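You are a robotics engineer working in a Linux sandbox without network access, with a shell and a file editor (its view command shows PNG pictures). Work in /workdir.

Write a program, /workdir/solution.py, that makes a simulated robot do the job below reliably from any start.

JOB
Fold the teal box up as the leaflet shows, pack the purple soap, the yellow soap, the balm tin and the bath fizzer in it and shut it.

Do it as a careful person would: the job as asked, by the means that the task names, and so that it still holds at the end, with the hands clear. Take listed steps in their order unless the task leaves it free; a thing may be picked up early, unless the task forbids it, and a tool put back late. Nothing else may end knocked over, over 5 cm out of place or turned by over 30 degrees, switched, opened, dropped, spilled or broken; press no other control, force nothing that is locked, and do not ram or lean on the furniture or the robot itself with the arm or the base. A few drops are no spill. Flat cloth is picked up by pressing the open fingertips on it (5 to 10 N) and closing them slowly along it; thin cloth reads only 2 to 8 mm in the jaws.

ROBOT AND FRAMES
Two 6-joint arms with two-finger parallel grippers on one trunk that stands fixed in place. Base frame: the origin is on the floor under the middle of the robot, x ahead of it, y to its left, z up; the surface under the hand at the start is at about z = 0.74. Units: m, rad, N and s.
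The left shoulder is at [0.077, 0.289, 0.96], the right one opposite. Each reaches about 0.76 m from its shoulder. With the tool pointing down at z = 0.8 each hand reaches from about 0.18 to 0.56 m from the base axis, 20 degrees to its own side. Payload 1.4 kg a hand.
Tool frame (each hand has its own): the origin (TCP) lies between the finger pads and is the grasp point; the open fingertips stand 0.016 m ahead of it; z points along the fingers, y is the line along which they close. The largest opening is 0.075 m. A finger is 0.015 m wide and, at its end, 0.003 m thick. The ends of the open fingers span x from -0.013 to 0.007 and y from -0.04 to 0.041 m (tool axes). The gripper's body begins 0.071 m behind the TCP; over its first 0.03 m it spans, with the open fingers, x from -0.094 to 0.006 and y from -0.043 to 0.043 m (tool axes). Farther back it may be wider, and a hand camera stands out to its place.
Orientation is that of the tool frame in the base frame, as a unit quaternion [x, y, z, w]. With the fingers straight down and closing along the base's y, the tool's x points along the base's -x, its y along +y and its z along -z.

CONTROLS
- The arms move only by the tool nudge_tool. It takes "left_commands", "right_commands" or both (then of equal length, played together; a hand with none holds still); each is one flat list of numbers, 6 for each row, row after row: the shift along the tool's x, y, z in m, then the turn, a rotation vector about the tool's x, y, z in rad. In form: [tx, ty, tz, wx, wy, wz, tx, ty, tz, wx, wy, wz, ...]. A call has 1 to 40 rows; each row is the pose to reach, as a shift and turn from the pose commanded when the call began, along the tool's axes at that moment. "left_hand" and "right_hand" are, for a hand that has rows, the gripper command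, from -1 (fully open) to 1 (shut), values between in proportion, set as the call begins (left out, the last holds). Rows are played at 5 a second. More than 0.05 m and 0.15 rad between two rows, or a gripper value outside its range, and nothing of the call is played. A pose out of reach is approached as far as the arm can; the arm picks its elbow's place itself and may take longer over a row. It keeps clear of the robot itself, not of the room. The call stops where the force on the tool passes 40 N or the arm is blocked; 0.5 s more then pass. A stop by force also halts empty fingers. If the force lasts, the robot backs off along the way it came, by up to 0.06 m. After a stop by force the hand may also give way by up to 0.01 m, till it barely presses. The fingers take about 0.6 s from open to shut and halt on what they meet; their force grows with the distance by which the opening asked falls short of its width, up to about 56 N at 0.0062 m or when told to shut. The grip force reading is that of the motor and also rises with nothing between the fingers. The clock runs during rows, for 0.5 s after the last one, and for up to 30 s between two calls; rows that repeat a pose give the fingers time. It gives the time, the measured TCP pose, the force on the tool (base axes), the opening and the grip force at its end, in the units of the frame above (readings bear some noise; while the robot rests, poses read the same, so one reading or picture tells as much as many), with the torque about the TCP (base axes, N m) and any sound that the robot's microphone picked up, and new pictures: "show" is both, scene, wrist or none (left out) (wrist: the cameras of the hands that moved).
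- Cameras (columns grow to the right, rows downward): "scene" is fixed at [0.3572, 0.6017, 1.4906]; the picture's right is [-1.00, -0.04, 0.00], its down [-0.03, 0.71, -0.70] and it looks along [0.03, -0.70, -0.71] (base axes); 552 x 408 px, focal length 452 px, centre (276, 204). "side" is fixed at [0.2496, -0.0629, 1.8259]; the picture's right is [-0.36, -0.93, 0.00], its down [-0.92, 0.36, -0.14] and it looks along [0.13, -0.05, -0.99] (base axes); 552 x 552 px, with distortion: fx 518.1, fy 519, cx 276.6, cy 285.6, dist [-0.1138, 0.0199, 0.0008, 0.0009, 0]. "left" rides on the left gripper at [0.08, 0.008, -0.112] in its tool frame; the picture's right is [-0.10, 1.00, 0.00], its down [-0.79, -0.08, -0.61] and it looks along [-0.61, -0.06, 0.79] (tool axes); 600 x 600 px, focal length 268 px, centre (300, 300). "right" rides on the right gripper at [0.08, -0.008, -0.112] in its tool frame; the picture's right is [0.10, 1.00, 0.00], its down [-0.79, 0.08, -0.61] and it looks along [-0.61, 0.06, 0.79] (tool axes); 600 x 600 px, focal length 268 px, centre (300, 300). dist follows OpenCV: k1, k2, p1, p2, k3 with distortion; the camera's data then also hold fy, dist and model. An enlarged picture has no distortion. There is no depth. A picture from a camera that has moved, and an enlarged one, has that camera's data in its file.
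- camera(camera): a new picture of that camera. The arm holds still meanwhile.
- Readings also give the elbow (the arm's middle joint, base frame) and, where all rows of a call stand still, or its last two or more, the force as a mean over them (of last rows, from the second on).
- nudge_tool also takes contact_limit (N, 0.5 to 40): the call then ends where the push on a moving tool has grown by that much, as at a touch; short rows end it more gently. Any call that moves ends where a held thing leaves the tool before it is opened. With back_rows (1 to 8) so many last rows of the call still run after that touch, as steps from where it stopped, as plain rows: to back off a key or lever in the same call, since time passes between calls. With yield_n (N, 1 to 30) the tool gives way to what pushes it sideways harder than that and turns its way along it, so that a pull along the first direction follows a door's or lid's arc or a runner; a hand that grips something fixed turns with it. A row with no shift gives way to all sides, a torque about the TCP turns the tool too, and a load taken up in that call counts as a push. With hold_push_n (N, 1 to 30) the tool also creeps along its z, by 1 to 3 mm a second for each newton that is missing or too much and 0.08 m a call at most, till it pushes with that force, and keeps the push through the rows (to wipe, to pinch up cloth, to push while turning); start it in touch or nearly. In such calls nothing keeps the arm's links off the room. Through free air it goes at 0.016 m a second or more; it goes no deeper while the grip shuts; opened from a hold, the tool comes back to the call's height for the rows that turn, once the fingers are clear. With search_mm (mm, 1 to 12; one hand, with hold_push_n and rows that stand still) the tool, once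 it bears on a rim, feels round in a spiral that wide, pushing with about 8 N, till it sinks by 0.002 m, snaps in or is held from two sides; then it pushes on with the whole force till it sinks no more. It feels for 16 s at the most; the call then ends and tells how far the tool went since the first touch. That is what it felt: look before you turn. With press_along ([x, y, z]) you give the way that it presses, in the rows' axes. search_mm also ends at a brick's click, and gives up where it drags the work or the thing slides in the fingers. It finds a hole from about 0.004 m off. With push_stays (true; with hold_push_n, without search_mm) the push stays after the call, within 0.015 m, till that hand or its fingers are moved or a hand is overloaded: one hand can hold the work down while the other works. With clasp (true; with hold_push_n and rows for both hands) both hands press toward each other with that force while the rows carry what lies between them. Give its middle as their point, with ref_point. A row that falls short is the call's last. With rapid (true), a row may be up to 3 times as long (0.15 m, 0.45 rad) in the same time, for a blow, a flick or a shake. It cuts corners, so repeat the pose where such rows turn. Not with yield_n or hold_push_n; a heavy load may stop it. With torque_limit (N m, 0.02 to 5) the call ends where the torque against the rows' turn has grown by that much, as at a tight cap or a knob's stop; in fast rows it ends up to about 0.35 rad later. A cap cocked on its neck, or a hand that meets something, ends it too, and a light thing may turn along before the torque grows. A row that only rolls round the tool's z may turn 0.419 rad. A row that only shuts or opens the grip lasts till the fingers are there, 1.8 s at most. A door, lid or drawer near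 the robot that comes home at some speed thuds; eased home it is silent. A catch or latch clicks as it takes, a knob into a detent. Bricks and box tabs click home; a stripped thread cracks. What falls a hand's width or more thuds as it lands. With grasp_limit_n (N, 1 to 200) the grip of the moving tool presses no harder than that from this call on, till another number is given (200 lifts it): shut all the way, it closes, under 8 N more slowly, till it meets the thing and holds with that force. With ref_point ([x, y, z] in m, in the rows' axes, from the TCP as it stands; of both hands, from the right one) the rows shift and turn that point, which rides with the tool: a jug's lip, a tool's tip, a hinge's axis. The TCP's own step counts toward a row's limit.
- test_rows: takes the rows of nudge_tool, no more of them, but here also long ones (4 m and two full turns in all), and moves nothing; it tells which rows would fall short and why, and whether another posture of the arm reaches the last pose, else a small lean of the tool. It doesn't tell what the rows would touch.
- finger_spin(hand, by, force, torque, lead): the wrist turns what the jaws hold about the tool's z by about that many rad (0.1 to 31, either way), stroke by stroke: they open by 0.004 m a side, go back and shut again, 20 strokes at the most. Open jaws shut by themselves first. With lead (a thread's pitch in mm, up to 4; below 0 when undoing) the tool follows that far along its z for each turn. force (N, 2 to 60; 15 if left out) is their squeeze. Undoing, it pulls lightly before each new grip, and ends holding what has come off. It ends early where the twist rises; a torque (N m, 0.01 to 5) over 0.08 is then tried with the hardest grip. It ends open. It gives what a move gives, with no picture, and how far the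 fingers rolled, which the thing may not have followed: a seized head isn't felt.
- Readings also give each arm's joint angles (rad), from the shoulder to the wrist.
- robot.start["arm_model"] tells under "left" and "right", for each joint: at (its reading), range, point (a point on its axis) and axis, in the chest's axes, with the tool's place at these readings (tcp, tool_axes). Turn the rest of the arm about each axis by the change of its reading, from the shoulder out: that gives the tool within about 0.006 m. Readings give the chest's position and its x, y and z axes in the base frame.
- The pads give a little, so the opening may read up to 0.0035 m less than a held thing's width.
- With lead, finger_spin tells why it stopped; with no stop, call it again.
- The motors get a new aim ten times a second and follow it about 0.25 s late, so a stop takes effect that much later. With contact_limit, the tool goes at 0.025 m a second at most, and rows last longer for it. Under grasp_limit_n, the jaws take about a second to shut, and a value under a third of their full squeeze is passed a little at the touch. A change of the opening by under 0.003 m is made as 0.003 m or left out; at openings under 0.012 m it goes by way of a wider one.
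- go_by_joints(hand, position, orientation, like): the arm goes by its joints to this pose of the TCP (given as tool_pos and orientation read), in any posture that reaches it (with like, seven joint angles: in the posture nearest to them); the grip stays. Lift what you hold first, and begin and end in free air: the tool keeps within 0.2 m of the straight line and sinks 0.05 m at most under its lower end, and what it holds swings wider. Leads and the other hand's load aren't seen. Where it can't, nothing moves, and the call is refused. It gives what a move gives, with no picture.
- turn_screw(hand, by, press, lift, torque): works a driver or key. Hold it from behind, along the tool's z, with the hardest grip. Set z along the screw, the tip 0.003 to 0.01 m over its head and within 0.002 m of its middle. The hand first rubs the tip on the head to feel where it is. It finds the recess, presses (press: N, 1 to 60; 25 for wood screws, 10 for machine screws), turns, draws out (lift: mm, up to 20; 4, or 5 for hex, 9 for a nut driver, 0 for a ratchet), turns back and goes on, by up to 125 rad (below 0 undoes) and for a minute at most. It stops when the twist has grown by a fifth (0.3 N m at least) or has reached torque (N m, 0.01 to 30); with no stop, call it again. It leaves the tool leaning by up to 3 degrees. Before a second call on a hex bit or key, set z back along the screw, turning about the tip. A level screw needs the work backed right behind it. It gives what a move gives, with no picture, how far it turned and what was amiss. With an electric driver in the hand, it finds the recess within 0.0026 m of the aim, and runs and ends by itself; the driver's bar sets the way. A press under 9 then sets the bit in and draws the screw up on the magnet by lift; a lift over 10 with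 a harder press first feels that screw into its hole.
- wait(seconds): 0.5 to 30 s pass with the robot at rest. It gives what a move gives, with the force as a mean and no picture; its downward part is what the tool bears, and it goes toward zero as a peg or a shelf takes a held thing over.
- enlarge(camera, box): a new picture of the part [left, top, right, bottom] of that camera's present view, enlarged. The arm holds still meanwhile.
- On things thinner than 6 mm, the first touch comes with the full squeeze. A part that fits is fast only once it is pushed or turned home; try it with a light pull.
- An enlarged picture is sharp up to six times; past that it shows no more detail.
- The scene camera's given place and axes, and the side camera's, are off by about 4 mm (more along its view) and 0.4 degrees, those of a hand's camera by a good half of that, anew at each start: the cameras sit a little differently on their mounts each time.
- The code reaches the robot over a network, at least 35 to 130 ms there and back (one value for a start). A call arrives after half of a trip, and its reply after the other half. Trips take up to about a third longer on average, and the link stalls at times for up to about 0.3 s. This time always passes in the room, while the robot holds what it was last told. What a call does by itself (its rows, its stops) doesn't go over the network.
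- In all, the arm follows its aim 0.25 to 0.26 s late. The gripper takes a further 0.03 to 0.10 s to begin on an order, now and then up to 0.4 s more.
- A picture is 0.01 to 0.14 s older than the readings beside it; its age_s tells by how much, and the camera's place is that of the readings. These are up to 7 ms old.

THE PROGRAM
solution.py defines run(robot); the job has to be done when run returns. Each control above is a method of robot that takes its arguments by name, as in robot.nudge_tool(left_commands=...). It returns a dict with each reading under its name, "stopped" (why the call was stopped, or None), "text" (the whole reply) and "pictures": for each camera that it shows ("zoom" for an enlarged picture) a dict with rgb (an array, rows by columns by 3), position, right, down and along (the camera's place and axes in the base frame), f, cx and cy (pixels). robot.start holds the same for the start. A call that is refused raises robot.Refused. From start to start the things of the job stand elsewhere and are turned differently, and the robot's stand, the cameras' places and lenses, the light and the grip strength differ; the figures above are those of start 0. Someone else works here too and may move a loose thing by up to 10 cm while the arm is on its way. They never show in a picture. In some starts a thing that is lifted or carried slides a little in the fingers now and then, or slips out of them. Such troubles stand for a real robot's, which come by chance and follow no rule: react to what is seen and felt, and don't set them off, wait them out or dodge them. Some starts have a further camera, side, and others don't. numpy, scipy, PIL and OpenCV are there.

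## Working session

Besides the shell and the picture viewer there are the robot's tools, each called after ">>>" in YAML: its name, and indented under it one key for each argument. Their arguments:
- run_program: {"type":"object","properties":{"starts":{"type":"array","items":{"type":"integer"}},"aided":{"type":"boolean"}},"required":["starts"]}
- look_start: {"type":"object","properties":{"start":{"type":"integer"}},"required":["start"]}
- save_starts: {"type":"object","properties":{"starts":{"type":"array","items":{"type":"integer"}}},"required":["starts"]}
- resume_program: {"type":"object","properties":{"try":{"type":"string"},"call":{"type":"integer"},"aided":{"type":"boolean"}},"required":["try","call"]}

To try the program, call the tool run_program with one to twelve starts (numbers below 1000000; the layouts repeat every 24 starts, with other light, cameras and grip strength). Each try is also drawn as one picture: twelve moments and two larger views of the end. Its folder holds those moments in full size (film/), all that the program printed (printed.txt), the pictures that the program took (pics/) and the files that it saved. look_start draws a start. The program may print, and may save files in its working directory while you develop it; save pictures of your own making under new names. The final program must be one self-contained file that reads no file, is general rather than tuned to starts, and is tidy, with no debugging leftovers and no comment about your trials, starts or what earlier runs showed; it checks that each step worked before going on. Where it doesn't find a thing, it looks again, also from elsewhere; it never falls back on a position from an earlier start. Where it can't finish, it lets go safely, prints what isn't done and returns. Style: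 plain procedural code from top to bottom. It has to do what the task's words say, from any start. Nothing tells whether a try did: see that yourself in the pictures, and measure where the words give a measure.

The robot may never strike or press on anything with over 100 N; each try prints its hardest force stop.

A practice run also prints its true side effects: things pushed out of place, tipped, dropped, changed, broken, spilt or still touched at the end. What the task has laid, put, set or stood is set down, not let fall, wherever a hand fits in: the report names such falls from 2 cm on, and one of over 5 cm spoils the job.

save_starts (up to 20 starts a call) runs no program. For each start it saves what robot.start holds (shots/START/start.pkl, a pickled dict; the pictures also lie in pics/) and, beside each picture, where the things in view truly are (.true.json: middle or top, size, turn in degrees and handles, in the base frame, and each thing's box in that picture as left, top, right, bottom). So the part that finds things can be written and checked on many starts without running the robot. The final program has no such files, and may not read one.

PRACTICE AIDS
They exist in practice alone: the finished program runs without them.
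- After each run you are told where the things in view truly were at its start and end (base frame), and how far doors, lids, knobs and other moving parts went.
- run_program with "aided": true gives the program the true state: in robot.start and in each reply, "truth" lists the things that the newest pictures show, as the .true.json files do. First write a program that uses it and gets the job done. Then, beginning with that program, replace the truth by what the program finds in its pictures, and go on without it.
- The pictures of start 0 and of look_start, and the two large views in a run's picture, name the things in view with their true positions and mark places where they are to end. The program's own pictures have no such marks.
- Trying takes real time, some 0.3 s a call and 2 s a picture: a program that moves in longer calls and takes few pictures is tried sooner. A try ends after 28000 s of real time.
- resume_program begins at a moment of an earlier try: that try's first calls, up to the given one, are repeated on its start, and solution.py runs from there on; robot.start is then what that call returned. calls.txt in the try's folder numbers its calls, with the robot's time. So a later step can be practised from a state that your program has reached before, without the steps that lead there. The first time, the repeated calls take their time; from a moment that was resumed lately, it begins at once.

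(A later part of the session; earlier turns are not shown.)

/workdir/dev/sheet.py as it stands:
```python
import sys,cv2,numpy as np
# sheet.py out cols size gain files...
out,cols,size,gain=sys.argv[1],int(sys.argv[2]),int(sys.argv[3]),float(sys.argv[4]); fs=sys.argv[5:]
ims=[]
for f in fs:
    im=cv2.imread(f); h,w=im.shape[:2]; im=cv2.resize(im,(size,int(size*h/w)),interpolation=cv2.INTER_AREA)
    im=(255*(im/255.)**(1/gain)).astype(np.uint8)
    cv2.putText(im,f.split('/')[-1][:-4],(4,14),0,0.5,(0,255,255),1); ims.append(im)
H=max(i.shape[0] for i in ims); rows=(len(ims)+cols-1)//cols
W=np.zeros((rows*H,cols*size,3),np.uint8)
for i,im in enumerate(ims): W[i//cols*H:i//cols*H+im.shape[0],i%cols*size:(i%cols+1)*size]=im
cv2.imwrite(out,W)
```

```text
start 110: the program ran to its end; ended at 824 s after 569 calls; force stops 1, the hardest at 40 N; side effects: none; picture: runs/151_start110/film.png
truly, at the start (base frame, m): teal box middle [0.529, 0.013, 0.741], turned 72.0 degrees; purple soap middle [0.451, 0.296, 0.751], turned -144.0 degrees; teal box inside top [0.527, 0.014, 0.743], turned 72.0 degrees; yellow soap middle [0.291, -0.194, 0.751], turned 176.0 degrees; balm tin middle [0.581, 0.203, 0.75], turned -158.0 degrees; bath fizzer middle [0.497, -0.196, 0.752], turned 80.0 degrees; teal box left lid wing middle [0.312, -0.024, 0.741], turned to 0.0 degrees (shut 90.0, open 0.0); teal box left back ear middle [0.401, -0.063, 0.741], turned to 0.0 degrees (shut 90.0, open 0.0); teal box left side middle [0.493, -0.094, 0.741], turned to 0.0 degrees (shut 90.0, open 0.0); teal box lid middle [0.348, 0.074, 0.741], turned to 0.0 degrees (shut 90.0, open 0.0); teal box back wall middle [0.436, 0.044, 0.741], turned to -0.0 degrees (shut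 90.0, open 0.0); teal box lid flap middle [0.263, 0.101, 0.741], turned to 0.0 degrees (shut 90.0, open 0.0); teal box left front ear middle [0.589, -0.126, 0.741], turned to -0.0 degrees (shut 90.0, open 0.0); teal box right lid wing middle [0.377, 0.173, 0.741], turned to 0.0 degrees (shut 90.0, open 0.0); teal box right back ear middle [0.472, 0.151, 0.741], turned to 0.0 degrees (shut 90.0, open 0.0); teal box front wall middle [0.622, -0.018, 0.741], turned to -0.0 degrees (shut 90.0, open 0.0)
truly, at the end (base frame, m): teal box middle [0.402, -0.037, 0.741], turned 4.0 degrees; purple soap middle [0.358, -0.004, 0.754], turned -176.0 degrees; teal box inside top [0.402, -0.035, 0.743], turned 4.0 degrees; yellow soap middle [0.396, -0.171, 0.751], turned 180.0 degrees; balm tin middle [0.44, 0.004, 0.753], turned -137.0 degrees; bath fizzer middle [0.366, -0.059, 0.755], turned 5.0 degrees; teal box left front ear middle [0.344, -0.115, 0.763], turned to 89.5 degrees (shut 90.0, open 0.0); teal box wall top middle [0.408, -0.11, 0.784], turned to 90.7 degrees (shut 90.0, open 0.0); teal box left lid wing middle [0.285, 0.149, 0.742], turned to 0.1 degrees (shut 90.0, open 0.0); teal box left back ear middle [0.329, 0.034, 0.763], turned to 83.5 degrees (shut 90.0, open 0.0); teal box left side middle [0.311, -0.044, 0.763], turned to 89.6 degrees (shut 90.0, open 0.0); teal box front wall middle [0.408, -0.113, 0.763], turned to 89.3 degrees (shut 90.0, open 0.0); teal box inner wall middle [0.408, -0.106, 0.763], turned to 88.4 degrees (shut 90.0, open 0.0); teal box lid middle [0.388, 0.154, 0.741], turned to -0.0 degrees (shut 90.0, open 0.0); teal box back wall middle [0.395, 0.061, 0.741], turned to 0.0 degrees (shut 90.0, open 0.0); teal box lid flap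 middle [0.381, 0.243, 0.742], turned to 0.3 degrees (shut 90.0, open 0.0)
truly, parts that move: teal box left lid wing turns from 90 (shut) to 0 (open) degrees: 0 at the start, 0 to 0.2 on the way, 0.1 at the end; teal box left back ear turns from 90 (shut) to 0 (open) degrees: 0 at the start, -4 to 145.2 on the way, 83.5 at the end; teal box left side turns from 90 (shut) to 0 (open) degrees: 0 at the start, 0 to 136.3 on the way, 89.6 at the end; teal box lid turns from 90 (shut) to 0 (open) degrees: 0 at the start, 0 to 0.3 on the way, -0 at the end; teal box back wall turns from 90 (shut) to 0 (open) degrees: -0 at the start, -1 to 0.3 on the way, 0 at the end; teal box lid flap turns from 90 (shut) to 0 (open) degrees: 0 at the start, 0 to 0.3 on the way, 0.3 at the end; teal box left front ear turns from 90 (shut) to 0 (open) degrees: -0 at the start, -4 to 145.2 on the way, 89.5 at the end; teal box right lid wing turns from 90 (shut) to 0 (open) degrees: 0 at the start, -0.1 to 0.1 on the way, 0.1 at the end
Stopped because the fingers did not come down round the yellow soap. Not done: packing the things, shutting the box.

start 111: the program ran to its end; ended at 976 s after 599 calls; force stops 0; side effects: none; picture: runs/151_start111/film.png
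truly, at the start (base frame, m): teal box middle [0.306, -0.084, 0.741], turned -82.0 degrees; purple soap middle [0.371, 0.194, 0.751], turned -121.0 degrees; teal box inside top [0.307, -0.084, 0.743], turned -82.0 degrees; yellow soap middle [0.324, -0.295, 0.751], turned 60.0 degrees; balm tin middle [0.416, 0.28, 0.75], turned 32.0 degrees; bath fizzer middle [0.266, -0.441, 0.752], turned 140.0 degrees; teal box left side middle [0.289, 0.028, 0.741], turned to 0.0 degrees (shut 90.0, open 0.0); teal box left front ear middle [0.19, 0.013, 0.741], turned to -0.0 degrees (shut 90.0, open 0.0); teal box left back ear middle [0.386, 0.042, 0.741], turned to 0.0 degrees (shut 90.0, open 0.0); teal box right side middle [0.322, -0.196, 0.741], turned to 0.0 degrees (shut 90.0, open 0.0); teal box right front ear middle [0.223, -0.211, 0.741], turned to -0.0 degrees (shut 90.0, open 0.0); teal box front wall middle [0.208, -0.099, 0.741], turned to -0.0 degrees (shut 90.0, open 0.0); teal box wall top middle [0.184, -0.102, 0.741], turned to -0.0 degrees (shut 90.0, open 0.0); teal box back wall middle [0.403, -0.07, 0.741], turned to -0.0 degrees (shut 90.0, open 0.0); teal box inner wall middle [0.16, -0.106, 0.741], turned to 0.0 degrees (shut 90.0, open 0.0); teal box right back ear middle [0.419, -0.182, 0.741], turned to 0.0 degrees (shut 90.0, open 0.0)
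truly, at the end (base frame, m): teal box middle [0.374, -0.073, 0.741], turned -1.0 degrees; purple soap middle [0.413, -0.034, 0.754], turned 179.0 degrees; teal box inside top [0.374, -0.072, 0.743], turned -1.0 degrees; yellow soap middle [0.333, -0.089, 0.754], turned -1.0 degrees; balm tin middle [0.335, -0.034, 0.753], turned 55.0 degrees; bath fizzer middle [0.408, -0.093, 0.755], turned 162.0 degrees; teal box wall top middle [0.373, -0.147, 0.785], turned to 88.1 degrees (shut 90.0, open 0.0); teal box left front ear middle [0.309, -0.146, 0.763], turned to 89.5 degrees (shut 90.0, open 0.0); teal box left lid wing middle [0.289, -0.069, 0.768], turned to 96.9 degrees (shut 90.0, open 0.0); teal box lid middle [0.374, -0.067, 0.784], turned to 92.2 degrees (shut 90.0, open 0.0); teal box lid flap middle [0.373, -0.139, 0.766], turned to 87.6 degrees (shut 90.0, open 0.0); teal box left side middle [0.282, -0.072, 0.763], turned to 89.1 degrees (shut 90.0, open 0.0); teal box inner wall middle [0.373, -0.143, 0.764], turned to 91.0 degrees (shut 90.0, open 0.0); teal box front wall middle [0.373, -0.15, 0.763], turned to 89.3 degrees (shut 90.0, open 0.0); teal box left back ear middle [0.307, 0.001, 0.763], turned to 89.4 degrees (shut 90.0, open 0.0); teal box back wall middle [0.375, 0.004, 0.763], turned to 88.2 degrees (shut 90.0, open 0.0)
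truly, parts that move: teal box left side turns from 90 (shut) to 0 (open) degrees: 0 at the start, 0 to 136.2 on the way, 89.1 at the end; teal box left front ear turns from 90 (shut) to 0 (open) degrees: -0 at the start, -3.8 to 147.8 on the way, 89.5 at the end; teal box left back ear turns from 90 (shut) to 0 (open) degrees: 0 at the start, -3.8 to 146.6 on the way, 89.4 at the end; teal box right side turns from 90 (shut) to 0 (open) degrees: 0 at the start, 0 to 135.6 on the way, 89.1 at the end; teal box right front ear turns from 90 (shut) to 0 (open) degrees: -0 at the start, -2.5 to 152.4 on the way, 89.5 at the end; teal box front wall turns from 90 (shut) to 0 (open) degrees: -0 at the start, -0 to 89.9 on the way, 89.3 at the end; teal box wall top turns from 90 (shut) to 0 (open) degrees: -0 at the start, -0 to 98.1 on the way, 88.1 at the end; teal box back wall turns from 90 (shut) to 0 (open) degrees: -0 at the start, -1.1 to 90.7 on the way, 88.2 at the end
The box is folded, packed and shut.

start 112: the program ran to its end; ended at 978 s after 595 calls; force stops 0; side effects: none; picture: runs/151_start112/film.png
truly, at the start (base frame, m): teal box middle [0.45, -0.14, 0.741], turned -100.0 degrees; purple soap middle [0.57, 0.192, 0.751], turned 80.0 degrees; teal box inside top [0.452, -0.14, 0.743], turned -100.0 degrees; yellow soap middle [0.459, -0.355, 0.751], turned -158.0 degrees; balm tin middle [0.474, 0.092, 0.75], turned -99.0 degrees; bath fizzer middle [0.45, -0.506, 0.752], turned 76.0 degrees; teal box right front ear middle [0.331, -0.233, 0.741], turned to -0.0 degrees (shut 90.0, open 0.0); teal box wall top middle [0.329, -0.118, 0.741], turned to -0.0 degrees (shut 90.0, open 0.0); teal box front wall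 middle [0.353, -0.122, 0.741], turned to -0.0 degrees (shut 90.0, open 0.0); teal box right side middle [0.43, -0.251, 0.741], turned to 0.0 degrees (shut 90.0, open 0.0); teal box inner wall middle [0.305, -0.114, 0.741], turned to 0.0 degrees (shut 90.0, open 0.0); teal box right back ear middle [0.526, -0.268, 0.741], turned to 0.0 degrees (shut 90.0, open 0.0); teal box left front ear middle [0.371, -0.011, 0.741], turned to -0.0 degrees (shut 90.0, open 0.0); teal box back wall middle [0.547, -0.157, 0.741], turned to -0.0 degrees (shut 90.0, open 0.0); teal box left side middle [0.47, -0.028, 0.741], turned to 0.0 degrees (shut 90.0, open 0.0); teal box right lid wing middle [0.623, -0.275, 0.741], turned to 0.0 degrees (shut 90.0, open 0.0)
truly, at the end (base frame, m): teal box middle [0.372, -0.074, 0.741], turned 1.0 degrees; purple soap middle [0.332, -0.041, 0.754], turned -179.0 degrees; teal box inside top [0.372, -0.072, 0.743], turned 1.0 degrees; yellow soap middle [0.407, -0.094, 0.754], turned -180.0 degrees; balm tin middle [0.41, -0.039, 0.753], turned -83.0 degrees; bath fizzer middle [0.332, -0.095, 0.755], turned 145.0 degrees; teal box wall top middle [0.373, -0.148, 0.785], turned to 90.2 degrees (shut 90.0, open 0.0); teal box left front ear middle [0.308, -0.148, 0.763], turned to 89.5 degrees (shut 90.0, open 0.0); teal box left lid wing middle [0.288, -0.071, 0.768], turned to 100.9 degrees (shut 90.0, open 0.0); teal box lid middle [0.372, -0.067, 0.784], turned to 93.1 degrees (shut 90.0, open 0.0); teal box lid flap middle [0.373, -0.139, 0.767], turned to 86.3 degrees (shut 90.0, open 0.0); teal box left side middle [0.28, -0.075, 0.763], turned to 89.1 degrees (shut 90.0, open 0.0); teal box inner wall middle [0.373, -0.144, 0.763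], turned to 88.8 degrees (shut 90.0, open 0.0); teal box front wall middle [0.373, -0.151, 0.763], turned to 89.3 degrees (shut 90.0, open 0.0); teal box left back ear middle [0.304, -0.001, 0.763], turned to 89.3 degrees (shut 90.0, open 0.0); teal box right front ear middle [0.437, -0.147, 0.763], turned to 89.5 degrees (shut 90.0, open 0.0)
truly, parts that move: teal box right front ear turns from 90 (shut) to 0 (open) degrees: -0 at the start, -2.3 to 152.3 on the way, 89.5 at the end; teal box wall top turns from 90 (shut) to 0 (open) degrees: -0 at the start, -0 to 100.2 on the way, 90.2 at the end; teal box front wall turns from 90 (shut) to 0 (open) degrees: -0 at the start, -0 to 90 on the way, 89.3 at the end; teal box right side turns from 90 (shut) to 0 (open) degrees: 0 at the start, 0 to 135.5 on the way, 89.1 at the end; teal box inner wall turns from 90 (shut) to 0 (open) degrees: 0 at the start, 0 to 109.9 on the way, 88.8 at the end; teal box right back ear turns from 90 (shut) to 0 (open) degrees: 0 at the start, -2.3 to 147.4 on the way, 89.3 at the end; teal box left front ear turns from 90 (shut) to 0 (open) degrees: -0 at the start, -4 to 146.6 on the way, 89.5 at the end; teal box back wall turns from 90 (shut) to 0 (open) degrees: -0 at the start, -1.1 to 90.6 on the way, 87.1 at the end
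The box is folded, packed and shut.

start 113: the program ran to its end; ended at 959 s after 590 calls; force stops 0; side effects: none; picture: runs/151_start113/film.png
truly, at the start (base frame, m): teal box middle [0.331, -0.127, 0.741], turned -67.0 degrees; purple soap middle [0.245, 0.113, 0.751], turned -143.0 degrees; teal box inside top [0.333, -0.127, 0.743], turned -67.0 degrees; yellow soap middle [0.316, -0.412, 0.751], turned -83.0 degrees; balm tin middle [0.395, 0.201, 0.75], turned -34.0 degrees; bath fizzer middle [0.465, -0.37, 0.752], turned -128.0 degrees; teal box right front ear middle [0.283, -0.27, 0.741], turned to -0.0 degrees (shut 90.0, open 0.0); teal box right side middle [0.375, -0.231, 0.741], turned to 0.0 degrees (shut 90.0, open 0.0); teal box left side middle [0.287, -0.023, 0.741], turned to 0.0 degrees (shut 90.0, open 0.0); teal box front wall middle [0.241, -0.166, 0.741], turned to -0.0 degrees (shut 90.0, open 0.0); teal box left back ear middle [0.377, 0.015, 0.741], turned to 0.0 degrees (shut 90.0, open 0.0); teal box wall top middle [0.218, -0.175, 0.741], turned to -0.0 degrees (shut 90.0, open 0.0); teal box left front ear middle [0.195, -0.062, 0.741], turned to -0.0 degrees (shut 90.0, open 0.0); teal box inner wall middle [0.195, -0.185, 0.741], turned to -0.0 degrees (shut 90.0, open 0.0); teal box right back ear middle [0.465, -0.193, 0.741], turned to 0.0 degrees (shut 90.0, open 0.0); teal box back wall middle [0.422, -0.089, 0.741], turned to -0.0 degrees (shut 90.0, open 0.0)
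truly, at the end (base frame, m): teal box middle [0.372, -0.076, 0.741], turned 0.0 degrees; purple soap middle [0.329, -0.04, 0.754], turned 179.0 degrees; teal box inside top [0.372, -0.074, 0.743], turned 0.0 degrees; yellow soap middle [0.332, -0.093, 0.754], turned 0.0 degrees; bath fizzer middle [0.408, -0.095, 0.755], turned -33.0 degrees; teal box wall top middle [0.372, -0.149, 0.785], turned to 88.4 degrees (shut 90.0, open 0.0); teal box left front ear middle [0.307, -0.15, 0.763], turned to 89.5 degrees (shut 90.0, open 0.0); teal box left lid wing middle [0.287, -0.073, 0.767], turned to 99.7 degrees (shut 90.0, open 0.0); teal box lid middle [0.372, -0.07, 0.783], turned to 92.5 degrees (shut 90.0, open 0.0); teal box left side middle [0.28, -0.076, 0.763], turned to 89.2 degrees (shut 90.0, open 0.0); teal box lid flap middle [0.372, -0.142, 0.765], turned to 87.3 degrees (shut 90.0, open 0.0); teal box inner wall middle [0.372, -0.146, 0.764], turned to 90.6 degrees (shut 90.0, open 0.0); teal box front wall middle [0.372, -0.153, 0.763], turned to 89.3 degrees (shut 90.0, open 0.0); teal box left back ear middle [0.304, -0.003, 0.763], turned to 89.4 degrees (shut 90.0, open 0.0); teal box back wall middle [0.371, 0.001, 0.763], turned to 88.4 degrees (shut 90.0, open 0.0); teal box right lid wing middle [0.455, -0.072, 0.767], turned to 101.1 degrees (shut 90.0, open 0.0)
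truly, parts that move: teal box right front ear turns from 90 (shut) to 0 (open) degrees: -0 at the start, -3 to 153.5 on the way, 89.5 at the end; teal box right side turns from 90 (shut) to 0 (open) degrees: 0 at the start, 0 to 135.8 on the way, 89.2 at the end; teal box left side turns from 90 (shut) to 0 (open) degrees: 0 at the start, 0 to 136.3 on the way, 89.2 at the end; teal box front wall turns from 90 (shut) to 0 (open) degrees: -0 at the start, -0 to 89.9 on the way, 89.3 at the end; teal box left back ear turns from 90 (shut) to 0 (open) degrees: 0 at the start, -4 to 146.5 on the way, 89.4 at the end; teal box wall top turns from 90 (shut) to 0 (open) degrees: -0 at the start, -0 to 98.7 on the way, 88.4 at the end; teal box left front ear turns from 90 (shut) to 0 (open) degrees: -0 at the start, -4 to 144.2 on the way, 89.5 at the end; teal box inner wall turns from 90 (shut) to 0 (open) degrees: -0 at the start, -0 to 109.1 on the way, 90.6 at the end
The box is folded, packed and shut.

start 114: the program ran to its end; ended at 705 s after 473 calls; force stops 0; side effects: none; picture: runs/151_start114/film.png
truly, at the start (base frame, m): teal box middle [0.351, 0.087, 0.741], turned -81.0 degrees; purple soap middle [0.411, 0.443, 0.751], turned -5.0 degrees; teal box inside top [0.352, 0.087, 0.743], turned -81.0 degrees; yellow soap middle [0.31, -0.097, 0.751], turned -9.0 degrees; balm tin middle [0.385, 0.37, 0.75], turned 179.0 degrees; bath fizzer middle [0.446, -0.19, 0.752], turned 85.0 degrees; teal box right front ear middle [0.27, -0.041, 0.741], turned to -0.0 degrees (shut 90.0, open 0.0); teal box front wall middle [0.254, 0.071, 0.741], turned to -0.0 degrees (shut 90.0, open 0.0); teal box left side middle [0.332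, 0.198, 0.741], turned to 0.0 degrees (shut 90.0, open 0.0); teal box wall top middle [0.229, 0.067, 0.741], turned to -0.0 degrees (shut 90.0, open 0.0); teal box left back ear middle [0.428, 0.214, 0.741], turned to 0.0 degrees (shut 90.0, open 0.0); teal box inner wall middle [0.205, 0.063, 0.741], turned to 0.0 degrees (shut 90.0, open 0.0); teal box right side middle [0.369, -0.025, 0.741], turned to 0.0 degrees (shut 90.0, open 0.0); teal box left front ear middle [0.233, 0.182, 0.741], turned to -0.0 degrees (shut 90.0, open 0.0); teal box left lid wing middle [0.525, 0.221, 0.741], turned to 0.0 degrees (shut 90.0, open 0.0); teal box back wall middle [0.448, 0.103, 0.741], turned to -0.0 degrees (shut 90.0, open 0.0)
truly, at the end (base frame, m): teal box middle [0.367, -0.058, 0.741], turned 0.0 degrees; purple soap middle [0.411, 0.443, 0.751], turned -5.0 degrees; teal box inside top [0.367, -0.057, 0.743], turned 0.0 degrees; yellow soap middle [0.333, -0.46, 0.751], turned -30.0 degrees; balm tin middle [0.578, 0.293, 0.75], turned 177.0 degrees; bath fizzer middle [0.327, -0.077, 0.755], turned 15.0 degrees; teal box wall top middle [0.367, -0.132, 0.785], turned to 90.2 degrees (shut 90.0, open 0.0); teal box left front ear middle [0.302, -0.131, 0.763], turned to 89.5 degrees (shut 90.0, open 0.0); teal box front wall middle [0.367, -0.135, 0.763], turned to 89.3 degrees (shut 90.0, open 0.0); teal box inner wall middle [0.367, -0.128, 0.763], turned to 88.8 degrees (shut 90.0, open 0.0); teal box left side middle [0.276, -0.058, 0.763], turned to 89.3 degrees (shut 90.0, open 0.0); teal box right front ear middle [0.432, -0.132, 0.763], turned to 89.5 degrees (shut 90.0, open 0.0); teal box left lid wing middle [0.265, 0.137, 0.742], turned to 0.2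 degrees (shut 90.0, open 0.0); teal box lid middle [0.369, 0.133, 0.742], turned to -0.1 degrees (shut 90.0, open 0.0); teal box left back ear middle [0.301, 0.017, 0.763], turned to 86.0 degrees (shut 90.0, open 0.0); teal box lid flap middle [0.369, 0.222, 0.742], turned to 0.0 degrees (shut 90.0, open 0.0)
truly, parts that move: teal box right front ear turns from 90 (shut) to 0 (open) degrees: -0 at the start, -2.4 to 151.4 on the way, 89.5 at the end; teal box front wall turns from 90 (shut) to 0 (open) degrees: -0 at the start, -0 to 90 on the way, 89.3 at the end; teal box left side turns from 90 (shut) to 0 (open) degrees: 0 at the start, 0 to 136.4 on the way, 89.3 at the end; teal box wall top turns from 90 (shut) to 0 (open) degrees: -0 at the start, -0 to 99.9 on the way, 90.2 at the end; teal box left back ear turns from 90 (shut) to 0 (open) degrees: 0 at the start, -4.2 to 149.6 on the way, 86 at the end; teal box inner wall turns from 90 (shut) to 0 (open) degrees: 0 at the start, 0 to 110.5 on the way, 88.8 at the end; teal box right side turns from 90 (shut) to 0 (open) degrees: 0 at the start, 0 to 135.5 on the way, 89.3 at the end; teal box left front ear turns from 90 (shut) to 0 (open) degrees: -0 at the start, -4.2 to 150.8 on the way, 89.5 at the end
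Stopped because the fingers did not come down round the balm tin. Not done: packing the things, shutting the box.

start 115: the program ran to its end; ended at 609 s after 377 calls; force stops 0; side effects: none; picture: runs/151_start115/film.png
truly, at the start (base frame, m): teal box middle [0.441, 0.034, 0.741], turned -71.0 degrees; purple soap middle [0.308, 0.28, 0.751], turned -89.0 degrees; teal box inside top [0.442, 0.035, 0.743], turned -71.0 degrees; yellow soap middle [0.349, -0.216, 0.751], turned 142.0 degrees; balm tin middle [0.487, 0.28, 0.75], turned 23.0 degrees; bath fizzer middle [0.456, -0.193, 0.752], turned 118.0 degrees; teal box right front ear middle [0.383, -0.105, 0.741], turned to -0.0 degrees (shut 90.0, open 0.0); teal box inner wall middle [0.301, -0.014, 0.741], turned to 0.0 degrees (shut 90.0, open 0.0); teal box wall top middle [0.324, -0.006, 0.741], turned to -0.0 degrees (shut 90.0, open 0.0); teal box front wall middle [0.348, 0.002, 0.741], turned to -0.0 degrees (shut 90.0, open 0.0); teal box left side middle [0.404, 0.141, 0.741], turned to 0.0 degrees (shut 90.0, open 0.0); teal box left front ear middle [0.309, 0.109, 0.741], turned to -0.0 degrees (shut 90.0, open 0.0); teal box right side middle [0.478, -0.073, 0.741], turned to 0.0 degrees (shut 90.0, open 0.0); teal box left back ear middle [0.497, 0.173, 0.741], turned to 0.0 degrees (shut 90.0, open 0.0); teal box right back ear middle [0.57, -0.041, 0.741], turned to 0.0 degrees (shut 90.0, open 0.0); teal box back wall middle [0.534, 0.066, 0.741], turned to -0.0 degrees (shut 90.0, open 0.0)
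truly, at the end (base frame, m): teal box middle [0.364, 0.018, 0.742], turned 2.0 degrees; purple soap middle [0.331, 0.437, 0.751], turned 30.0 degrees; teal box inside top [0.364, 0.02, 0.743], turned 2.0 degrees; yellow soap middle [0.325, -0.361, 0.751], turned -180.0 degrees; balm tin middle [0.428, 0.439, 0.75], turned 57.0 degrees; bath fizzer middle [0.329, -0.46, 0.752], turned 3.0 degrees; teal box inner wall middle [0.367, -0.08, 0.8], turned to 31.6 degrees (shut 90.0, open 0.0); teal box wall top middle [0.367, -0.087, 0.777], turned to 31.2 degrees (shut 90.0, open 0.0); teal box left front ear middle [0.298, -0.06, 0.767], turned to 83.9 degrees (shut 90.0, open 0.0); teal box front wall middle [0.367, -0.072, 0.758], turned to 49.0 degrees (shut 90.0, open 0.0); teal box left back ear middle [0.29, 0.092, 0.767], turned to 84.2 degrees (shut 90.0, open 0.0); teal box back wall middle [0.361, 0.117, 0.742], turned to -0.0 degrees (shut 90.0, open 0.0); teal box lid middle [0.358, 0.21, 0.742], turned to 0.0 degrees (shut 90.0, open 0.0); teal box right back ear middle [0.433, 0.096, 0.767], turned to 84.7 degrees (shut 90.0, open 0.0); teal box right front ear middle [0.435, -0.053, 0.768], turned to 88.6 degrees (shut 90.0, open 0.0); teal box left side middle [0.269, 0.015, 0.763], turned to 80.4 degrees (shut 90.0, open 0.0)
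truly, parts that move: teal box right front ear turns from 90 (shut) to 0 (open) degrees: -0 at the start, -2.4 to 154.3 on the way, 88.6 at the end; teal box inner wall turns from 90 (shut) to 0 (open) degrees: 0 at the start, 0 to 108.6 on the way, 31.6 at the end; teal box wall top turns from 90 (shut) to 0 (open) degrees: -0 at the start, -0 to 97.7 on the way, 31.2 at the end; teal box front wall turns from 90 (shut) to 0 (open) degrees: -0 at the start, -0 to 91.4 on the way, 49 at the end; teal box left side turns from 90 (shut) to 0 (open) degrees: 0 at the start, 0 to 135.9 on the way, 80.4 at the end; teal box left front ear turns from 90 (shut) to 0 (open) degrees: -0 at the start, -3.3 to 146.3 on the way, 83.9 at the end; teal box right side turns from 90 (shut) to 0 (open) degrees: 0 at the start, 0 to 135.5 on the way, 78.7 at the end; teal box left back ear turns from 90 (shut) to 0 (open) degrees: 0 at the start, -3.2 to 147.3 on the way, 84.2 at the end
Stopped because the inner wall is not between the fingers. Not done: folding the box up, packing the things, shutting the box.

start 116: the program ran to its end; ended at 919 s after 635 calls; force stops 0; side effects: none; picture: runs/151_start116/film.png
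truly, at the start (base frame, m): teal box middle [0.357, -0.078, 0.741], turned -95.0 degrees; purple soap middle [0.263, 0.134, 0.751], turned 87.0 degrees; teal box inside top [0.359, -0.078, 0.743], turned -95.0 degrees; yellow soap middle [0.457, -0.253, 0.751], turned -81.0 degrees; balm tin middle [0.486, 0.136, 0.75], turned -172.0 degrees; bath fizzer middle [0.549, -0.286, 0.752], turned -144.0 degrees; teal box left front ear middle [0.266, 0.044, 0.741], turned to -0.0 degrees (shut 90.0, open 0.0); teal box right side middle [0.347, -0.19, 0.741], turned to 0.0 degrees (shut 90.0, open 0.0); teal box left side middle [0.366, 0.035, 0.741], turned to 0.0 degrees (shut 90.0, open 0.0); teal box right back ear middle [0.445, -0.198, 0.741], turned to 0.0 degrees (shut 90.0, open 0.0); teal box right front ear middle [0.247, -0.182, 0.741], turned to -0.0 degrees (shut 90.0, open 0.0); teal box front wall middle [0.259, -0.069, 0.741], turned to -0.0 degrees (shut 90.0, open 0.0); teal box wall top middle [0.234, -0.067, 0.741], turned to -0.0 degrees (shut 90.0, open 0.0); teal box inner wall middle [0.21, -0.065, 0.741], turned to 0.0 degrees (shut 90.0, open 0.0); teal box back wall middle [0.455, -0.086, 0.741], turned to -0.0 degrees (shut 90.0, open 0.0); teal box left back ear middle [0.464, 0.027, 0.741], turned to 0.0 degrees (shut 90.0, open 0.0)
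truly, at the end (base frame, m): teal box middle [0.365, -0.058, 0.742], turned 0.0 degrees; purple soap middle [0.423, 0.436, 0.751], turned -149.0 degrees; teal box inside top [0.365, -0.056, 0.743], turned 0.0 degrees; yellow soap middle [0.331, -0.459, 0.751], turned -30.0 degrees; balm tin middle [0.36, 0.548, 0.761], turned 54.0 degrees; bath fizzer middle [0.325, -0.075, 0.755], turned 124.0 degrees; teal box wall top middle [0.364, -0.131, 0.784], turned to 91.4 degrees (shut 90.0, open 0.0); teal box left front ear middle [0.3, -0.131, 0.763], turned to 89.5 degrees (shut 90.0, open 0.0); teal box front wall middle [0.364, -0.135, 0.763], turned to 89.3 degrees (shut 90.0, open 0.0); teal box inner wall middle [0.364, -0.127, 0.763], turned to 87.6 degrees (shut 90.0, open 0.0); teal box left side middle [0.273, -0.057, 0.763], turned to 89.5 degrees (shut 90.0, open 0.0); teal box left lid wing middle [0.262, 0.137, 0.742], turned to 0.3 degrees (shut 90.0, open 0.0); teal box lid middle [0.365, 0.134, 0.741], turned to 0.0 degrees (shut 90.0, open 0.0); teal box left back ear middle [0.298, 0.018, 0.763], turned to 85.2 degrees (shut 90.0, open 0.0); teal box lid flap middle [0.365, 0.222, 0.742], turned to 0.0 degrees (shut 90.0, open 0.0); teal box back wall middle [0.365, 0.041, 0.742], turned to -0.0 degrees (shut 90.0, open 0.0)
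truly, parts that move: teal box left front ear turns from 90 (shut) to 0 (open) degrees: -0 at the start, -4.4 to 147.5 on the way, 89.5 at the end; teal box right side turns from 90 (shut) to 0 (open) degrees: 0 at the start, 0 to 135.4 on the way, 89.5 at the end; teal box left side turns from 90 (shut) to 0 (open) degrees: 0 at the start, 0 to 136.5 on the way, 89.5 at the end; teal box right back ear turns from 90 (shut) to 0 (open) degrees: 0 at the start, -2.1 to 147.1 on the way, 84.4 at the end; teal box right front ear turns from 90 (shut) to 0 (open) degrees: -0 at the start, -2.2 to 153.4 on the way, 89.5 at the end; teal box front wall turns from 90 (shut) to 0 (open) degrees: -0 at the start, -0 to 90 on the way, 89.3 at the end; teal box wall top turns from 90 (shut) to 0 (open) degrees: -0 at the start, -0 to 97.5 on the way, 91.4 at the end; teal box inner wall turns from 90 (shut) to 0 (open) degrees: 0 at the start, 0 to 109.8 on the way, 87.6 at the end
Stopped because the balm tin was not found. Not done: packing the things, shutting the box.

start 117: the program ran to its end; ended at 999 s after 642 calls; force stops 0; side effects: none; picture: runs/151_start117/film.png
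truly, at the start (base frame, m): teal box middle [0.323, 0.097, 0.741], turned -52.0 degrees; purple soap middle [0.249, 0.316, 0.751], turned 91.0 degrees; teal box inside top [0.325, 0.098, 0.743], turned -52.0 degrees; yellow soap middle [0.478, -0.157, 0.751], turned -135.0 degrees; balm tin middle [0.454, 0.442, 0.75], turned -12.0 degrees; bath fizzer middle [0.372, -0.169, 0.752], turned -153.0 degrees; teal box left back ear middle [0.33, 0.246, 0.741], turned to 0.0 degrees (shut 90.0, open 0.0); teal box left side middle [0.253, 0.186, 0.741], turned to 0.0 degrees (shut 90.0, open 0.0); teal box left lid wing middle [0.412, 0.298, 0.741], turned to 0.0 degrees (shut 90.0, open 0.0); teal box back wall middle [0.4, 0.158, 0.741], turned to -0.0 degrees (shut 90.0, open 0.0); teal box lid middle [0.474, 0.215, 0.741], turned to 0.0 degrees (shut 90.0, open 0.0); teal box left front ear middle [0.175, 0.124, 0.741], turned to -0.0 degrees (shut 90.0, open 0.0); teal box front wall middle [0.246, 0.036, 0.741], turned to -0.0 degrees (shut 90.0, open 0.0); teal box lid flap middle [0.543, 0.27, 0.741], turned to 0.0 degrees (shut 90.0, open 0.0); teal box right back ear middle [0.47, 0.068, 0.741], turned to 0.0 degrees (shut 90.0, open 0.0); teal box wall top middle [0.226, 0.021, 0.741], turned to -0.0 degrees (shut 90.0, open 0.0)
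truly, at the end (base frame, m): teal box middle [0.377, -0.074, 0.741], turned 0.0 degrees; purple soap middle [0.415, -0.035, 0.754], turned 0.0 degrees; teal box inside top [0.377, -0.073, 0.743], turned 0.0 degrees; yellow soap middle [0.411, -0.09, 0.754], turned 180.0 degrees; balm tin middle [0.336, -0.035, 0.753], turned -37.0 degrees; bath fizzer middle [0.336, -0.092, 0.755], turned -152.0 degrees; teal box wall top middle [0.376, -0.148, 0.785], turned to 89.0 degrees (shut 90.0, open 0.0); teal box left front ear middle [0.312, -0.148, 0.763], turned to 89.5 degrees (shut 90.0, open 0.0); teal box left lid wing middle [0.292, -0.07, 0.767], turned to 99.3 degrees (shut 90.0, open 0.0); teal box lid middle [0.377, -0.068, 0.783], turned to 93.1 degrees (shut 90.0, open 0.0); teal box left side middle [0.285, -0.074, 0.763], turned to 89.2 degrees (shut 90.0, open 0.0); teal box lid flap middle [0.376, -0.14, 0.765], turned to 86.6 degrees (shut 90.0, open 0.0); teal box inner wall middle [0.376, -0.144, 0.764], turned to 90.0 degrees (shut 90.0, open 0.0); teal box front wall middle [0.376, -0.151, 0.763], turned to 89.3 degrees (shut 90.0, open 0.0); teal box left back ear middle [0.309, -0.001, 0.763], turned to 89.4 degrees (shut 90.0, open 0.0); teal box right front ear middle [0.441, -0.148, 0.763], turned to 89.5 degrees (shut 90.0, open 0.0)
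truly, parts that move: teal box left back ear turns from 90 (shut) to 0 (open) degrees: 0 at the start, -4.3 to 145.1 on the way, 89.4 at the end; teal box left side turns from 90 (shut) to 0 (open) degrees: 0 at the start, 0 to 136.4 on the way, 89.2 at the end; teal box left lid wing turns from 90 (shut) to 0 (open) degrees: 0 at the start, 0 to 169.4 on the way, 99.3 at the end; teal box back wall turns from 90 (shut) to 0 (open) degrees: -0 at the start, -1 to 90.7 on the way, 87.9 at the end; teal box lid turns from 90 (shut) to 0 (open) degrees: 0 at the start, -0.5 to 93.1 on the way, 93.1 at the end; teal box left front ear turns from 90 (shut) to 0 (open) degrees: -0 at the start, -4.3 to 149 on the way, 89.5 at the end; teal box front wall turns from 90 (shut) to 0 (open) degrees: -0 at the start, -0 to 89.9 on the way, 89.3 at the end; teal box lid flap turns from 90 (shut) to 0 (open) degrees: 0 at the start, 0 to 122.8 on the way, 86.6 at the end
The box is folded, packed and shut.

start 118: the program ran to its end; ended at 1080 s after 653 calls; force stops 0; side effects: none; picture: runs/151_start118/film.png
truly, at the start (base frame, m): teal box middle [0.493, -0.039, 0.741], turned 95.0 degrees; purple soap middle [0.308, 0.168, 0.751], turned -86.0 degrees; teal box inside top [0.491, -0.04, 0.743], turned 95.0 degrees; yellow soap middle [0.3, -0.373, 0.751], turned 18.0 degrees; balm tin middle [0.232, 0.152, 0.75], turned -123.0 degrees; bath fizzer middle [0.563, -0.273, 0.752], turned 70.0 degrees; teal box left lid wing middle [0.309, -0.159, 0.741], turned to 0.0 degrees (shut 90.0, open 0.0); teal box right lid wing middle [0.291, 0.047, 0.741], turned to 0.0 degrees (shut 90.0, open 0.0); teal box right back ear middle [0.386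, 0.065, 0.741], turned to 0.0 degrees (shut 90.0, open 0.0); teal box left back ear middle [0.406, -0.16, 0.741], turned to 0.0 degrees (shut 90.0, open 0.0); teal box lid middle [0.303, -0.056, 0.741], turned to 0.0 degrees (shut 90.0, open 0.0); teal box right side middle [0.483, 0.073, 0.741], turned to 0.0 degrees (shut 90.0, open 0.0); teal box back wall middle [0.395, -0.048, 0.741], turned to -0.0 degrees (shut 90.0, open 0.0); teal box left side middle [0.503, -0.152, 0.741], turned to 0.0 degrees (shut 90.0, open 0.0); teal box lid flap middle [0.214, -0.064, 0.741], turned to 0.0 degrees (shut 90.0, open 0.0); teal box right front ear middle [0.583, 0.082, 0.741], turned to -0.0 degrees (shut 90.0, open 0.0)
truly, at the end (base frame, m): teal box middle [0.375, -0.074, 0.741], turned 0.0 degrees; purple soap middle [0.415, -0.035, 0.754], turned -1.0 degrees; teal box inside top [0.375, -0.072, 0.743], turned 0.0 degrees; yellow soap middle [0.334, -0.09, 0.754], turned 0.0 degrees; balm tin middle [0.334, -0.034, 0.753], turned -128.0 degrees; bath fizzer middle [0.411, -0.092, 0.755], turned 171.0 degrees; teal box wall top middle [0.375, -0.147, 0.785], turned to 86.8 degrees (shut 90.0, open 0.0); teal box left front ear middle [0.31, -0.147, 0.763], turned to 89.5 degrees (shut 90.0, open 0.0); teal box left lid wing middle [0.291, -0.069, 0.767], turned to 99.9 degrees (shut 90.0, open 0.0); teal box lid middle [0.375, -0.067, 0.783], turned to 93.7 degrees (shut 90.0, open 0.0); teal box left side middle [0.283, -0.074, 0.763], turned to 89.3 degrees (shut 90.0, open 0.0); teal box lid flap middle [0.375, -0.139, 0.764], turned to 85.9 degrees (shut 90.0, open 0.0); teal box inner wall middle [0.375, -0.143, 0.764], turned to 92.2 degrees (shut 90.0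, open 0.0); teal box front wall middle [0.375, -0.151, 0.763], turned to 89.3 degrees (shut 90.0, open 0.0); teal box left back ear middle [0.308, 0.0, 0.763], turned to 89.3 degrees (shut 90.0, open 0.0); teal box back wall middle [0.375, 0.004, 0.763], turned to 87.5 degrees (shut 90.0, open 0.0)
truly, parts that move: teal box left lid wing turns from 90 (shut) to 0 (open) degrees: 0 at the start, 0 to 170.4 on the way, 99.9 at the end; teal box right lid wing turns from 90 (shut) to 0 (open) degrees: 0 at the start, 0 to 172 on the way, 101.2 at the end; teal box right back ear turns from 90 (shut) to 0 (open) degrees: 0 at the start, -1.5 to 148.9 on the way, 89.3 at the end; teal box left back ear turns from 90 (shut) to 0 (open) degrees: 0 at the start, -4 to 146.2 on the way, 89.3 at the end; teal box lid turns from 90 (shut) to 0 (open) degrees: 0 at the start, -0.8 to 93.7 on the way, 93.7 at the end; teal box right side turns from 90 (shut) to 0 (open) degrees: 0 at the start, -0.1 to 135 on the way, 89.2 at the end; teal box back wall turns from 90 (shut) to 0 (open) degrees: -0 at the start, -1.1 to 90.7 on the way, 87.5 at the end; teal box left side turns from 90 (shut) to 0 (open) degrees: 0 at the start, 0 to 136.3 on the way, 89.3 at the end
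The box is folded, packed and shut.
```

```bash
cd /workdir/runs/151_start116 && ls; head -c 900 calls.txt; echo; ls pics | wc -l; ls pics | grep png | tr '\n' ' ' | tail -c 2500; cat ../../src/bb_things.py
```

```text
calls.txt
film
film.png
pics
printed.txt
solution.py
1 1.4 s nudge_tool
2 1.5 s camera
3 1.7 s camera
4 3.2 s nudge_tool
5 3.3 s camera
6 3.5 s camera
7 5.3 s nudge_tool
8 5.5 s camera
9 5.7 s camera
10 9.8 s nudge_tool
11 10.0 s camera
12 10.2 s camera
13 12.4 s nudge_tool
14 12.6 s camera
15 12.7 s camera
16 16.8 s nudge_tool
17 17.0 s camera
18 17.1 s camera
19 20.0 s nudge_tool
20 20.2 s camera
21 20.4 s camera
22 22.6 s nudge_tool
23 22.8 s camera
24 23.0 s camera
25 27.5 s nudge_tool
26 27.7 s test_rows
27 31.5 s nudge_tool
28 31.7 s camera
29 32.5 s nudge_tool
30 33.8 s nudge_tool
31 34.7 s nudge_tool
32 38.5 s nudge_tool
33 40.0 s nudge_tool
34 40.2 s test_rows
35 43.0 s nudge_tool
36 43.2 s camera
37 44.0 s nudge_tool
38 45.3 s nudge_tool
39 46.2 s nudge_tool
40 49.0 s nudge_tool
41 50.5 s nudge_tool
42 50.6 s test_rows
43 50.8 s test_rows
44 55.4 s nudge_tool
45 55.6 s camera
46 56.6 s nudge_tool
47 56.8 s camera
48 57.7 s nudge_
448
t.png 158_right.png 160_left.png 161_right.png 163_left.png 164_right.png 167_left.png 168_right.png 170_left.png 171_right.png 173_left.png 174_right.png 177_left.png 178_right.png 180_left.png 181_right.png 183_left.png 184_right.png 187_left.png 188_right.png 191_left.png 201_left.png 202_right.png 205_left.png 218_left.png 219_right.png 231_left.png 232_right.png 235_left.png 236_right.png 247_left.png 248_right.png 250_left.png 251_right.png 268_left.png 269_right.png 271_left.png 272_right.png 290_left.png 291_right.png 293_left.png 294_right.png 305_left.png 306_right.png 320_left.png 321_right.png 323_left.png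 324_right.png 339_left.png 340_right.png 343_left.png 344_right.png 369_left.png 370_right.png 403_left.png 404_right.png 406_left.png 407_right.png 411_right.png 413_right.png 422_right.png 425_left.png 426_right.png 430_left.png 432_left.png 443_left.png 444_right.png 448_left.png 452_left.png 453_right.png 455_left.png 456_right.png 458_left.png 459_right.png 461_left.png 462_right.png 464_left.png 465_right.png 467_left.png 468_right.png 470_left.png 471_right.png 477_left.png 478_right.png 489_left.png 490_right.png 494_left.png 497_left.png 498_right.png 500_left.png 501_right.png 503_left.png 504_right.png 506_left.png 507_right.png 509_left.png 510_right.png 512_left.png 513_right.png 515_left.png 516_right.png 523_left.png 524_right.png 528_left.png 531_left.png 532_right.png 534_left.png 535_right.png 537_left.png 538_right.png 540_left.png 541_right.png 543_left.png 544_right.png 546_left.png 547_right.png 549_left.png 550_right.png 557_left.png 558_right.png 562_left.png 565_left.png 566_right.png 568_left.png 569_right.png 571_left.png 572_right.png 574_left.png 575_right.png 577_left.png 578_right.png 580_left.png 581_right.png 583_left.png 584_right.png 590_left.png 591_right.png 596_left.png 599_left.png 600_right.png 602_left.png 603_right.png 605_left.png 606_right.png 608_left.png 609_right.png 611_left.png 612_right.png 614_left.png 615_right.png 617_left.png 618_right.png 624_left.png 625_right.png 629_left.png 632_left.png 633_right.png 636_left.png 637_right.png 639_left.png 640_right.png 642_left.png 643_right.png 645_left.png 646_right.png 648_left.png 649_right.png 651_left.png 652_right.png 658_left.png 659_right.png 663_left.png 666_left.png 667_right.png 669_left.png 670_right.png 672_left.png 673_right.png 675_left.png 676_right.png 679_left.png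 680_right.png 682_left.png 683_right.png 685_left.png 686_right.png 

# ---------------------------------------------------------------- the things to pack, in pictures

def outline(length, width, radius, heights):
    """Points round a thing with rounded corners, at these heights above its foot."""
    points = []
    for angle in np.arange(7.5, 360, 15):
        way = np.array(cos_sin(angle))
        points += [[*(np.sign(way) * [length / 2 - radius, width / 2 - radius] + radius * way), z] for z in heights]
    return np.array(points)


SOAP = SimpleNamespace(width=0.042, length=0.066, flat=outline(0.0635, 0.0395, 0.004, (0.002, 0.021)))
SOAP_ON_EDGE = outline(0.0635, 0.02, 0.003, (0.002, 0.04))
THINGS = {'purple soap': SOAP, 'yellow soap': SOAP,
          'balm tin': SimpleNamespace(width=0.043, length=None, flat=outline(0.043, 0.043, 0.0215, (0.02,))),
          'bath fizzer': SimpleNamespace(width=0.046, length=None, flat=outline(0.045, 0.045, 0.0225, (0.002, 0.023)))}
WAYS = np.array(cos_sin(np.arange(0, 360, 15)))


def colour_masks(view):
    """Where each thing's colour is in a view, and where there is bare table or card."""
    logs = np.log(view.rgb + 4)
    red, blue = logs[..., 0] - logs[..., 1], logs[..., 2] - logs[..., 1]
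    green = view.rgb[..., 1]
    wood = (red > 0.1) & (red < 0.33) & (blue < -0.28) & (blue > -0.65) & (green > 30)
    card = view.teal > 0.08
    light = np.float32(wood * green + card * 1.3 * green)
    light = (cv2.blur(light, (91, 91)) + 1) / (cv2.blur(np.float32(wood | card), (91, 91)) + 0.01)
    return {'purple soap': (blue > 0.1) & (red > 0.08),
            'yellow soap': (blue < -0.78) & (green > 0.5 * light),
            'balm tin': (blue > -0.27) & (np.abs(red - 0.04) < 0.13) & (green > light),
            'bath fizzer': (red + 0.7 * blue > 0.14) & (blue > -0.3) & (blue < 0.1) & (green > 0.25 * light),
            'label': (blue > -0.27) & (np.abs(red - 0.04) < 0.13) & (green > 0.8 * light), 'ground': wood | card}


def on_level(view, C, uv, z):
    """The point at this height that a pixel shows."""
    ray = C[:3, :3] @ [*(uv - view.centre) / view.f, 1]
    return C[:3, 3] + ray * (z - C[2, 3]) / min(ray[2], -0.01)


def fit_shape(view, C, shape, hull):
    """The place (x, y, yaw) at which the shape has this outline in the view, the misfit and a pixel's size there."""
    start = on_level(view, C, hull.mean(0), TABLE + 0.015)
    scale = (start - C[:3, 3]) @ C[:3, 2] / view.f
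    target = (hull @ WAYS).max(0)

    def misses(x):
        points = shape @ turn([0, 0, x[2]]).T + [x[0], x[1], TABLE]
        return scale * ((project(view, C, points) @ WAYS).max(0) - target)

    x = min(([*start[:2], yaw] for yaw in np.arange(0, 3.1, 0.26)), key=lambda x: np.std(misses(x)))
    for _ in range(4):
        J = np.array([(misses(x + d) - misses(x)) / 1e-4 for d in 1e-4 * np.eye(3)]).T
        x = x - np.linalg.solve(J.T @ J + 1e-5 * np.eye(3), J.T @ misses(x))
    return x, np.sqrt(np.mean(misses(x) ** 2)), scale


def outlines(colour, label):
    """The outlines of the patches of a colour. A soap's far rim may look pale, so each is also given with its label."""
    def patches(mask):
        mask = cv2.morphologyEx(np.uint8(mask), cv2.MORPH_CLOSE, np.ones((5, 5), np.uint8))
        hulls = [cv2.convexHull(c)[:, 0] for c in cv2.findContours(mask, cv2.RETR_EXTERNAL, cv2.CHAIN_APPROX_SIMPLE)[0]]
        return [np.float32(hull + 0.5) for hull in hulls if 60 < cv2.contourArea(hull) < 30000]

    hulls = patches(colour)
    for hull, white in product(hulls, patches(label)):
        if cv2.intersectConvexConvex(hull, white)[0] > 0.15 * cv2.contourArea(white):
            middle = (white.min(0) + white.max(0)) / 2
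            hulls.append(np.r_[hull, middle + 1.13 * (white - middle)])
    return [hull for hull in hulls if hull.min() > 2 and hull.max() < len(colour) - 2]


def spot_things(views):
    """The best sighting of each thing that lies in full view on the table or the card."""
    best = {}
    for view in views:
        C, masks = camera_pose(view), colour_masks(view)
        for name, thing in THINGS.items():
            shapes = [thing.flat] + [SOAP_ON_EDGE] * (thing is SOAP)
            for hull, shape in product(outlines(masks[name], masks['label'] & (thing is SOAP)), shapes):
                place, misfit, scale = fit_shape(view, C, shape, hull)
                ring = hull[(hull @ WAYS).argmax(0)] + WAYS.T * 0.007 / scale
                free = lookup(np.float32(masks['ground']), ring[None]).mean()
                doubt = misfit + 2 * scale + 0.008 * (1 - free) + 0.001 * (shape is SOAP_ON_EDGE)
                likely = misfit < 0.0023 and free > (0.75 if name == 'balm tin' else 0.55) and 0.1 < place[0] < 0.8
                if likely and doubt < best.get(name, [1])[0]:
                    best[name] = doubt, place
                    S.on_edge[name] = shape is SOAP_ON_EDGE
    return {name: place for name, (_, place) in best.items()}
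```

```bash
cd /workdir/runs/151_start116/pics && python3 ../../../dev/sheet.py /tmp/s.png 4 400 1.6 430_left.png 432_left.png 448_left.png 452_left.png 458_left.png 494_left.png 497_left.png 503_left.png; cd ../../151_start114/pics; ls | grep png | tr '\n' ' ' | sed 's/.png//g; s/_left/l/g; s/_right/r/g' | tail -c 600; echo;  cd ../../151_start110/pics; ls | grep png | tr '\n' ' ' | sed 's/.png//g; s/_left/l/g; s/_right/r/g' | tail -c 600
```

```text
003r 005l 006r 009l 010r 012l 013r 016l 017r 019l 020r 023l 024r 026l 027r 032l 034l 046l 052r 054r 065r 071r 073r 085r 088l 089r 103l 104r 106l 107r 109l 110r 112l 113r 116l 117r 119l 120r 123l 124r 126l 127r 129l 130r 133l 134r 137l 150l 151r 154l 167l 168r 181l 182r 184l 185r 197l 198r 200l 201r 220l 221r 233l 234r 236l 237r 254l 255r 257l 258r 270l 271r 285l 286r 288l 289r 304l 305r 307l 308r 334l 335r 368l 369r 371l 372r 376r 378r 388r 390l 391r 395l 397l 407l 408r 413l 419l 420r 430l 431r 435l 437l 448l 449r 453l 459l 460r 464l 466l 477l 478r 482l 488l 489r 493l 495l 506l 507r 511l 513l 
094r 105r 109l 110r 123l 124r 137l 138r 151l 152r 165l 166r 178l 179r 182l 183r 185l 186r 188l 189r 191l 192r 194l 195r 198l 199r 201l 202r 204l 205r 207l 208r 212l 224l 225r 228l 239l 240r 253l 254r 256l 257r 268l 269r 271l 272r 290l 291r 293l 294r 311l 312r 314l 315r 326l 327r 341l 342r 344l 345r 360l 361r 363l 364r 400l 401r 403l 404r 408r 410r 420r 422l 423r 427l 429l 439l 441l 442r 446l 448l 457l 459l 460r 465r 467r 479l 480r 482l 483r 494l 495r 499r 502l 503r 509l 510r 514r 516r 526l 527r 532r 534r 543l 544r 554l 555r 559r 561r 572l 573r 577r 579r 589l 590r 594r 596r 606l 607r 611r 614r 
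```

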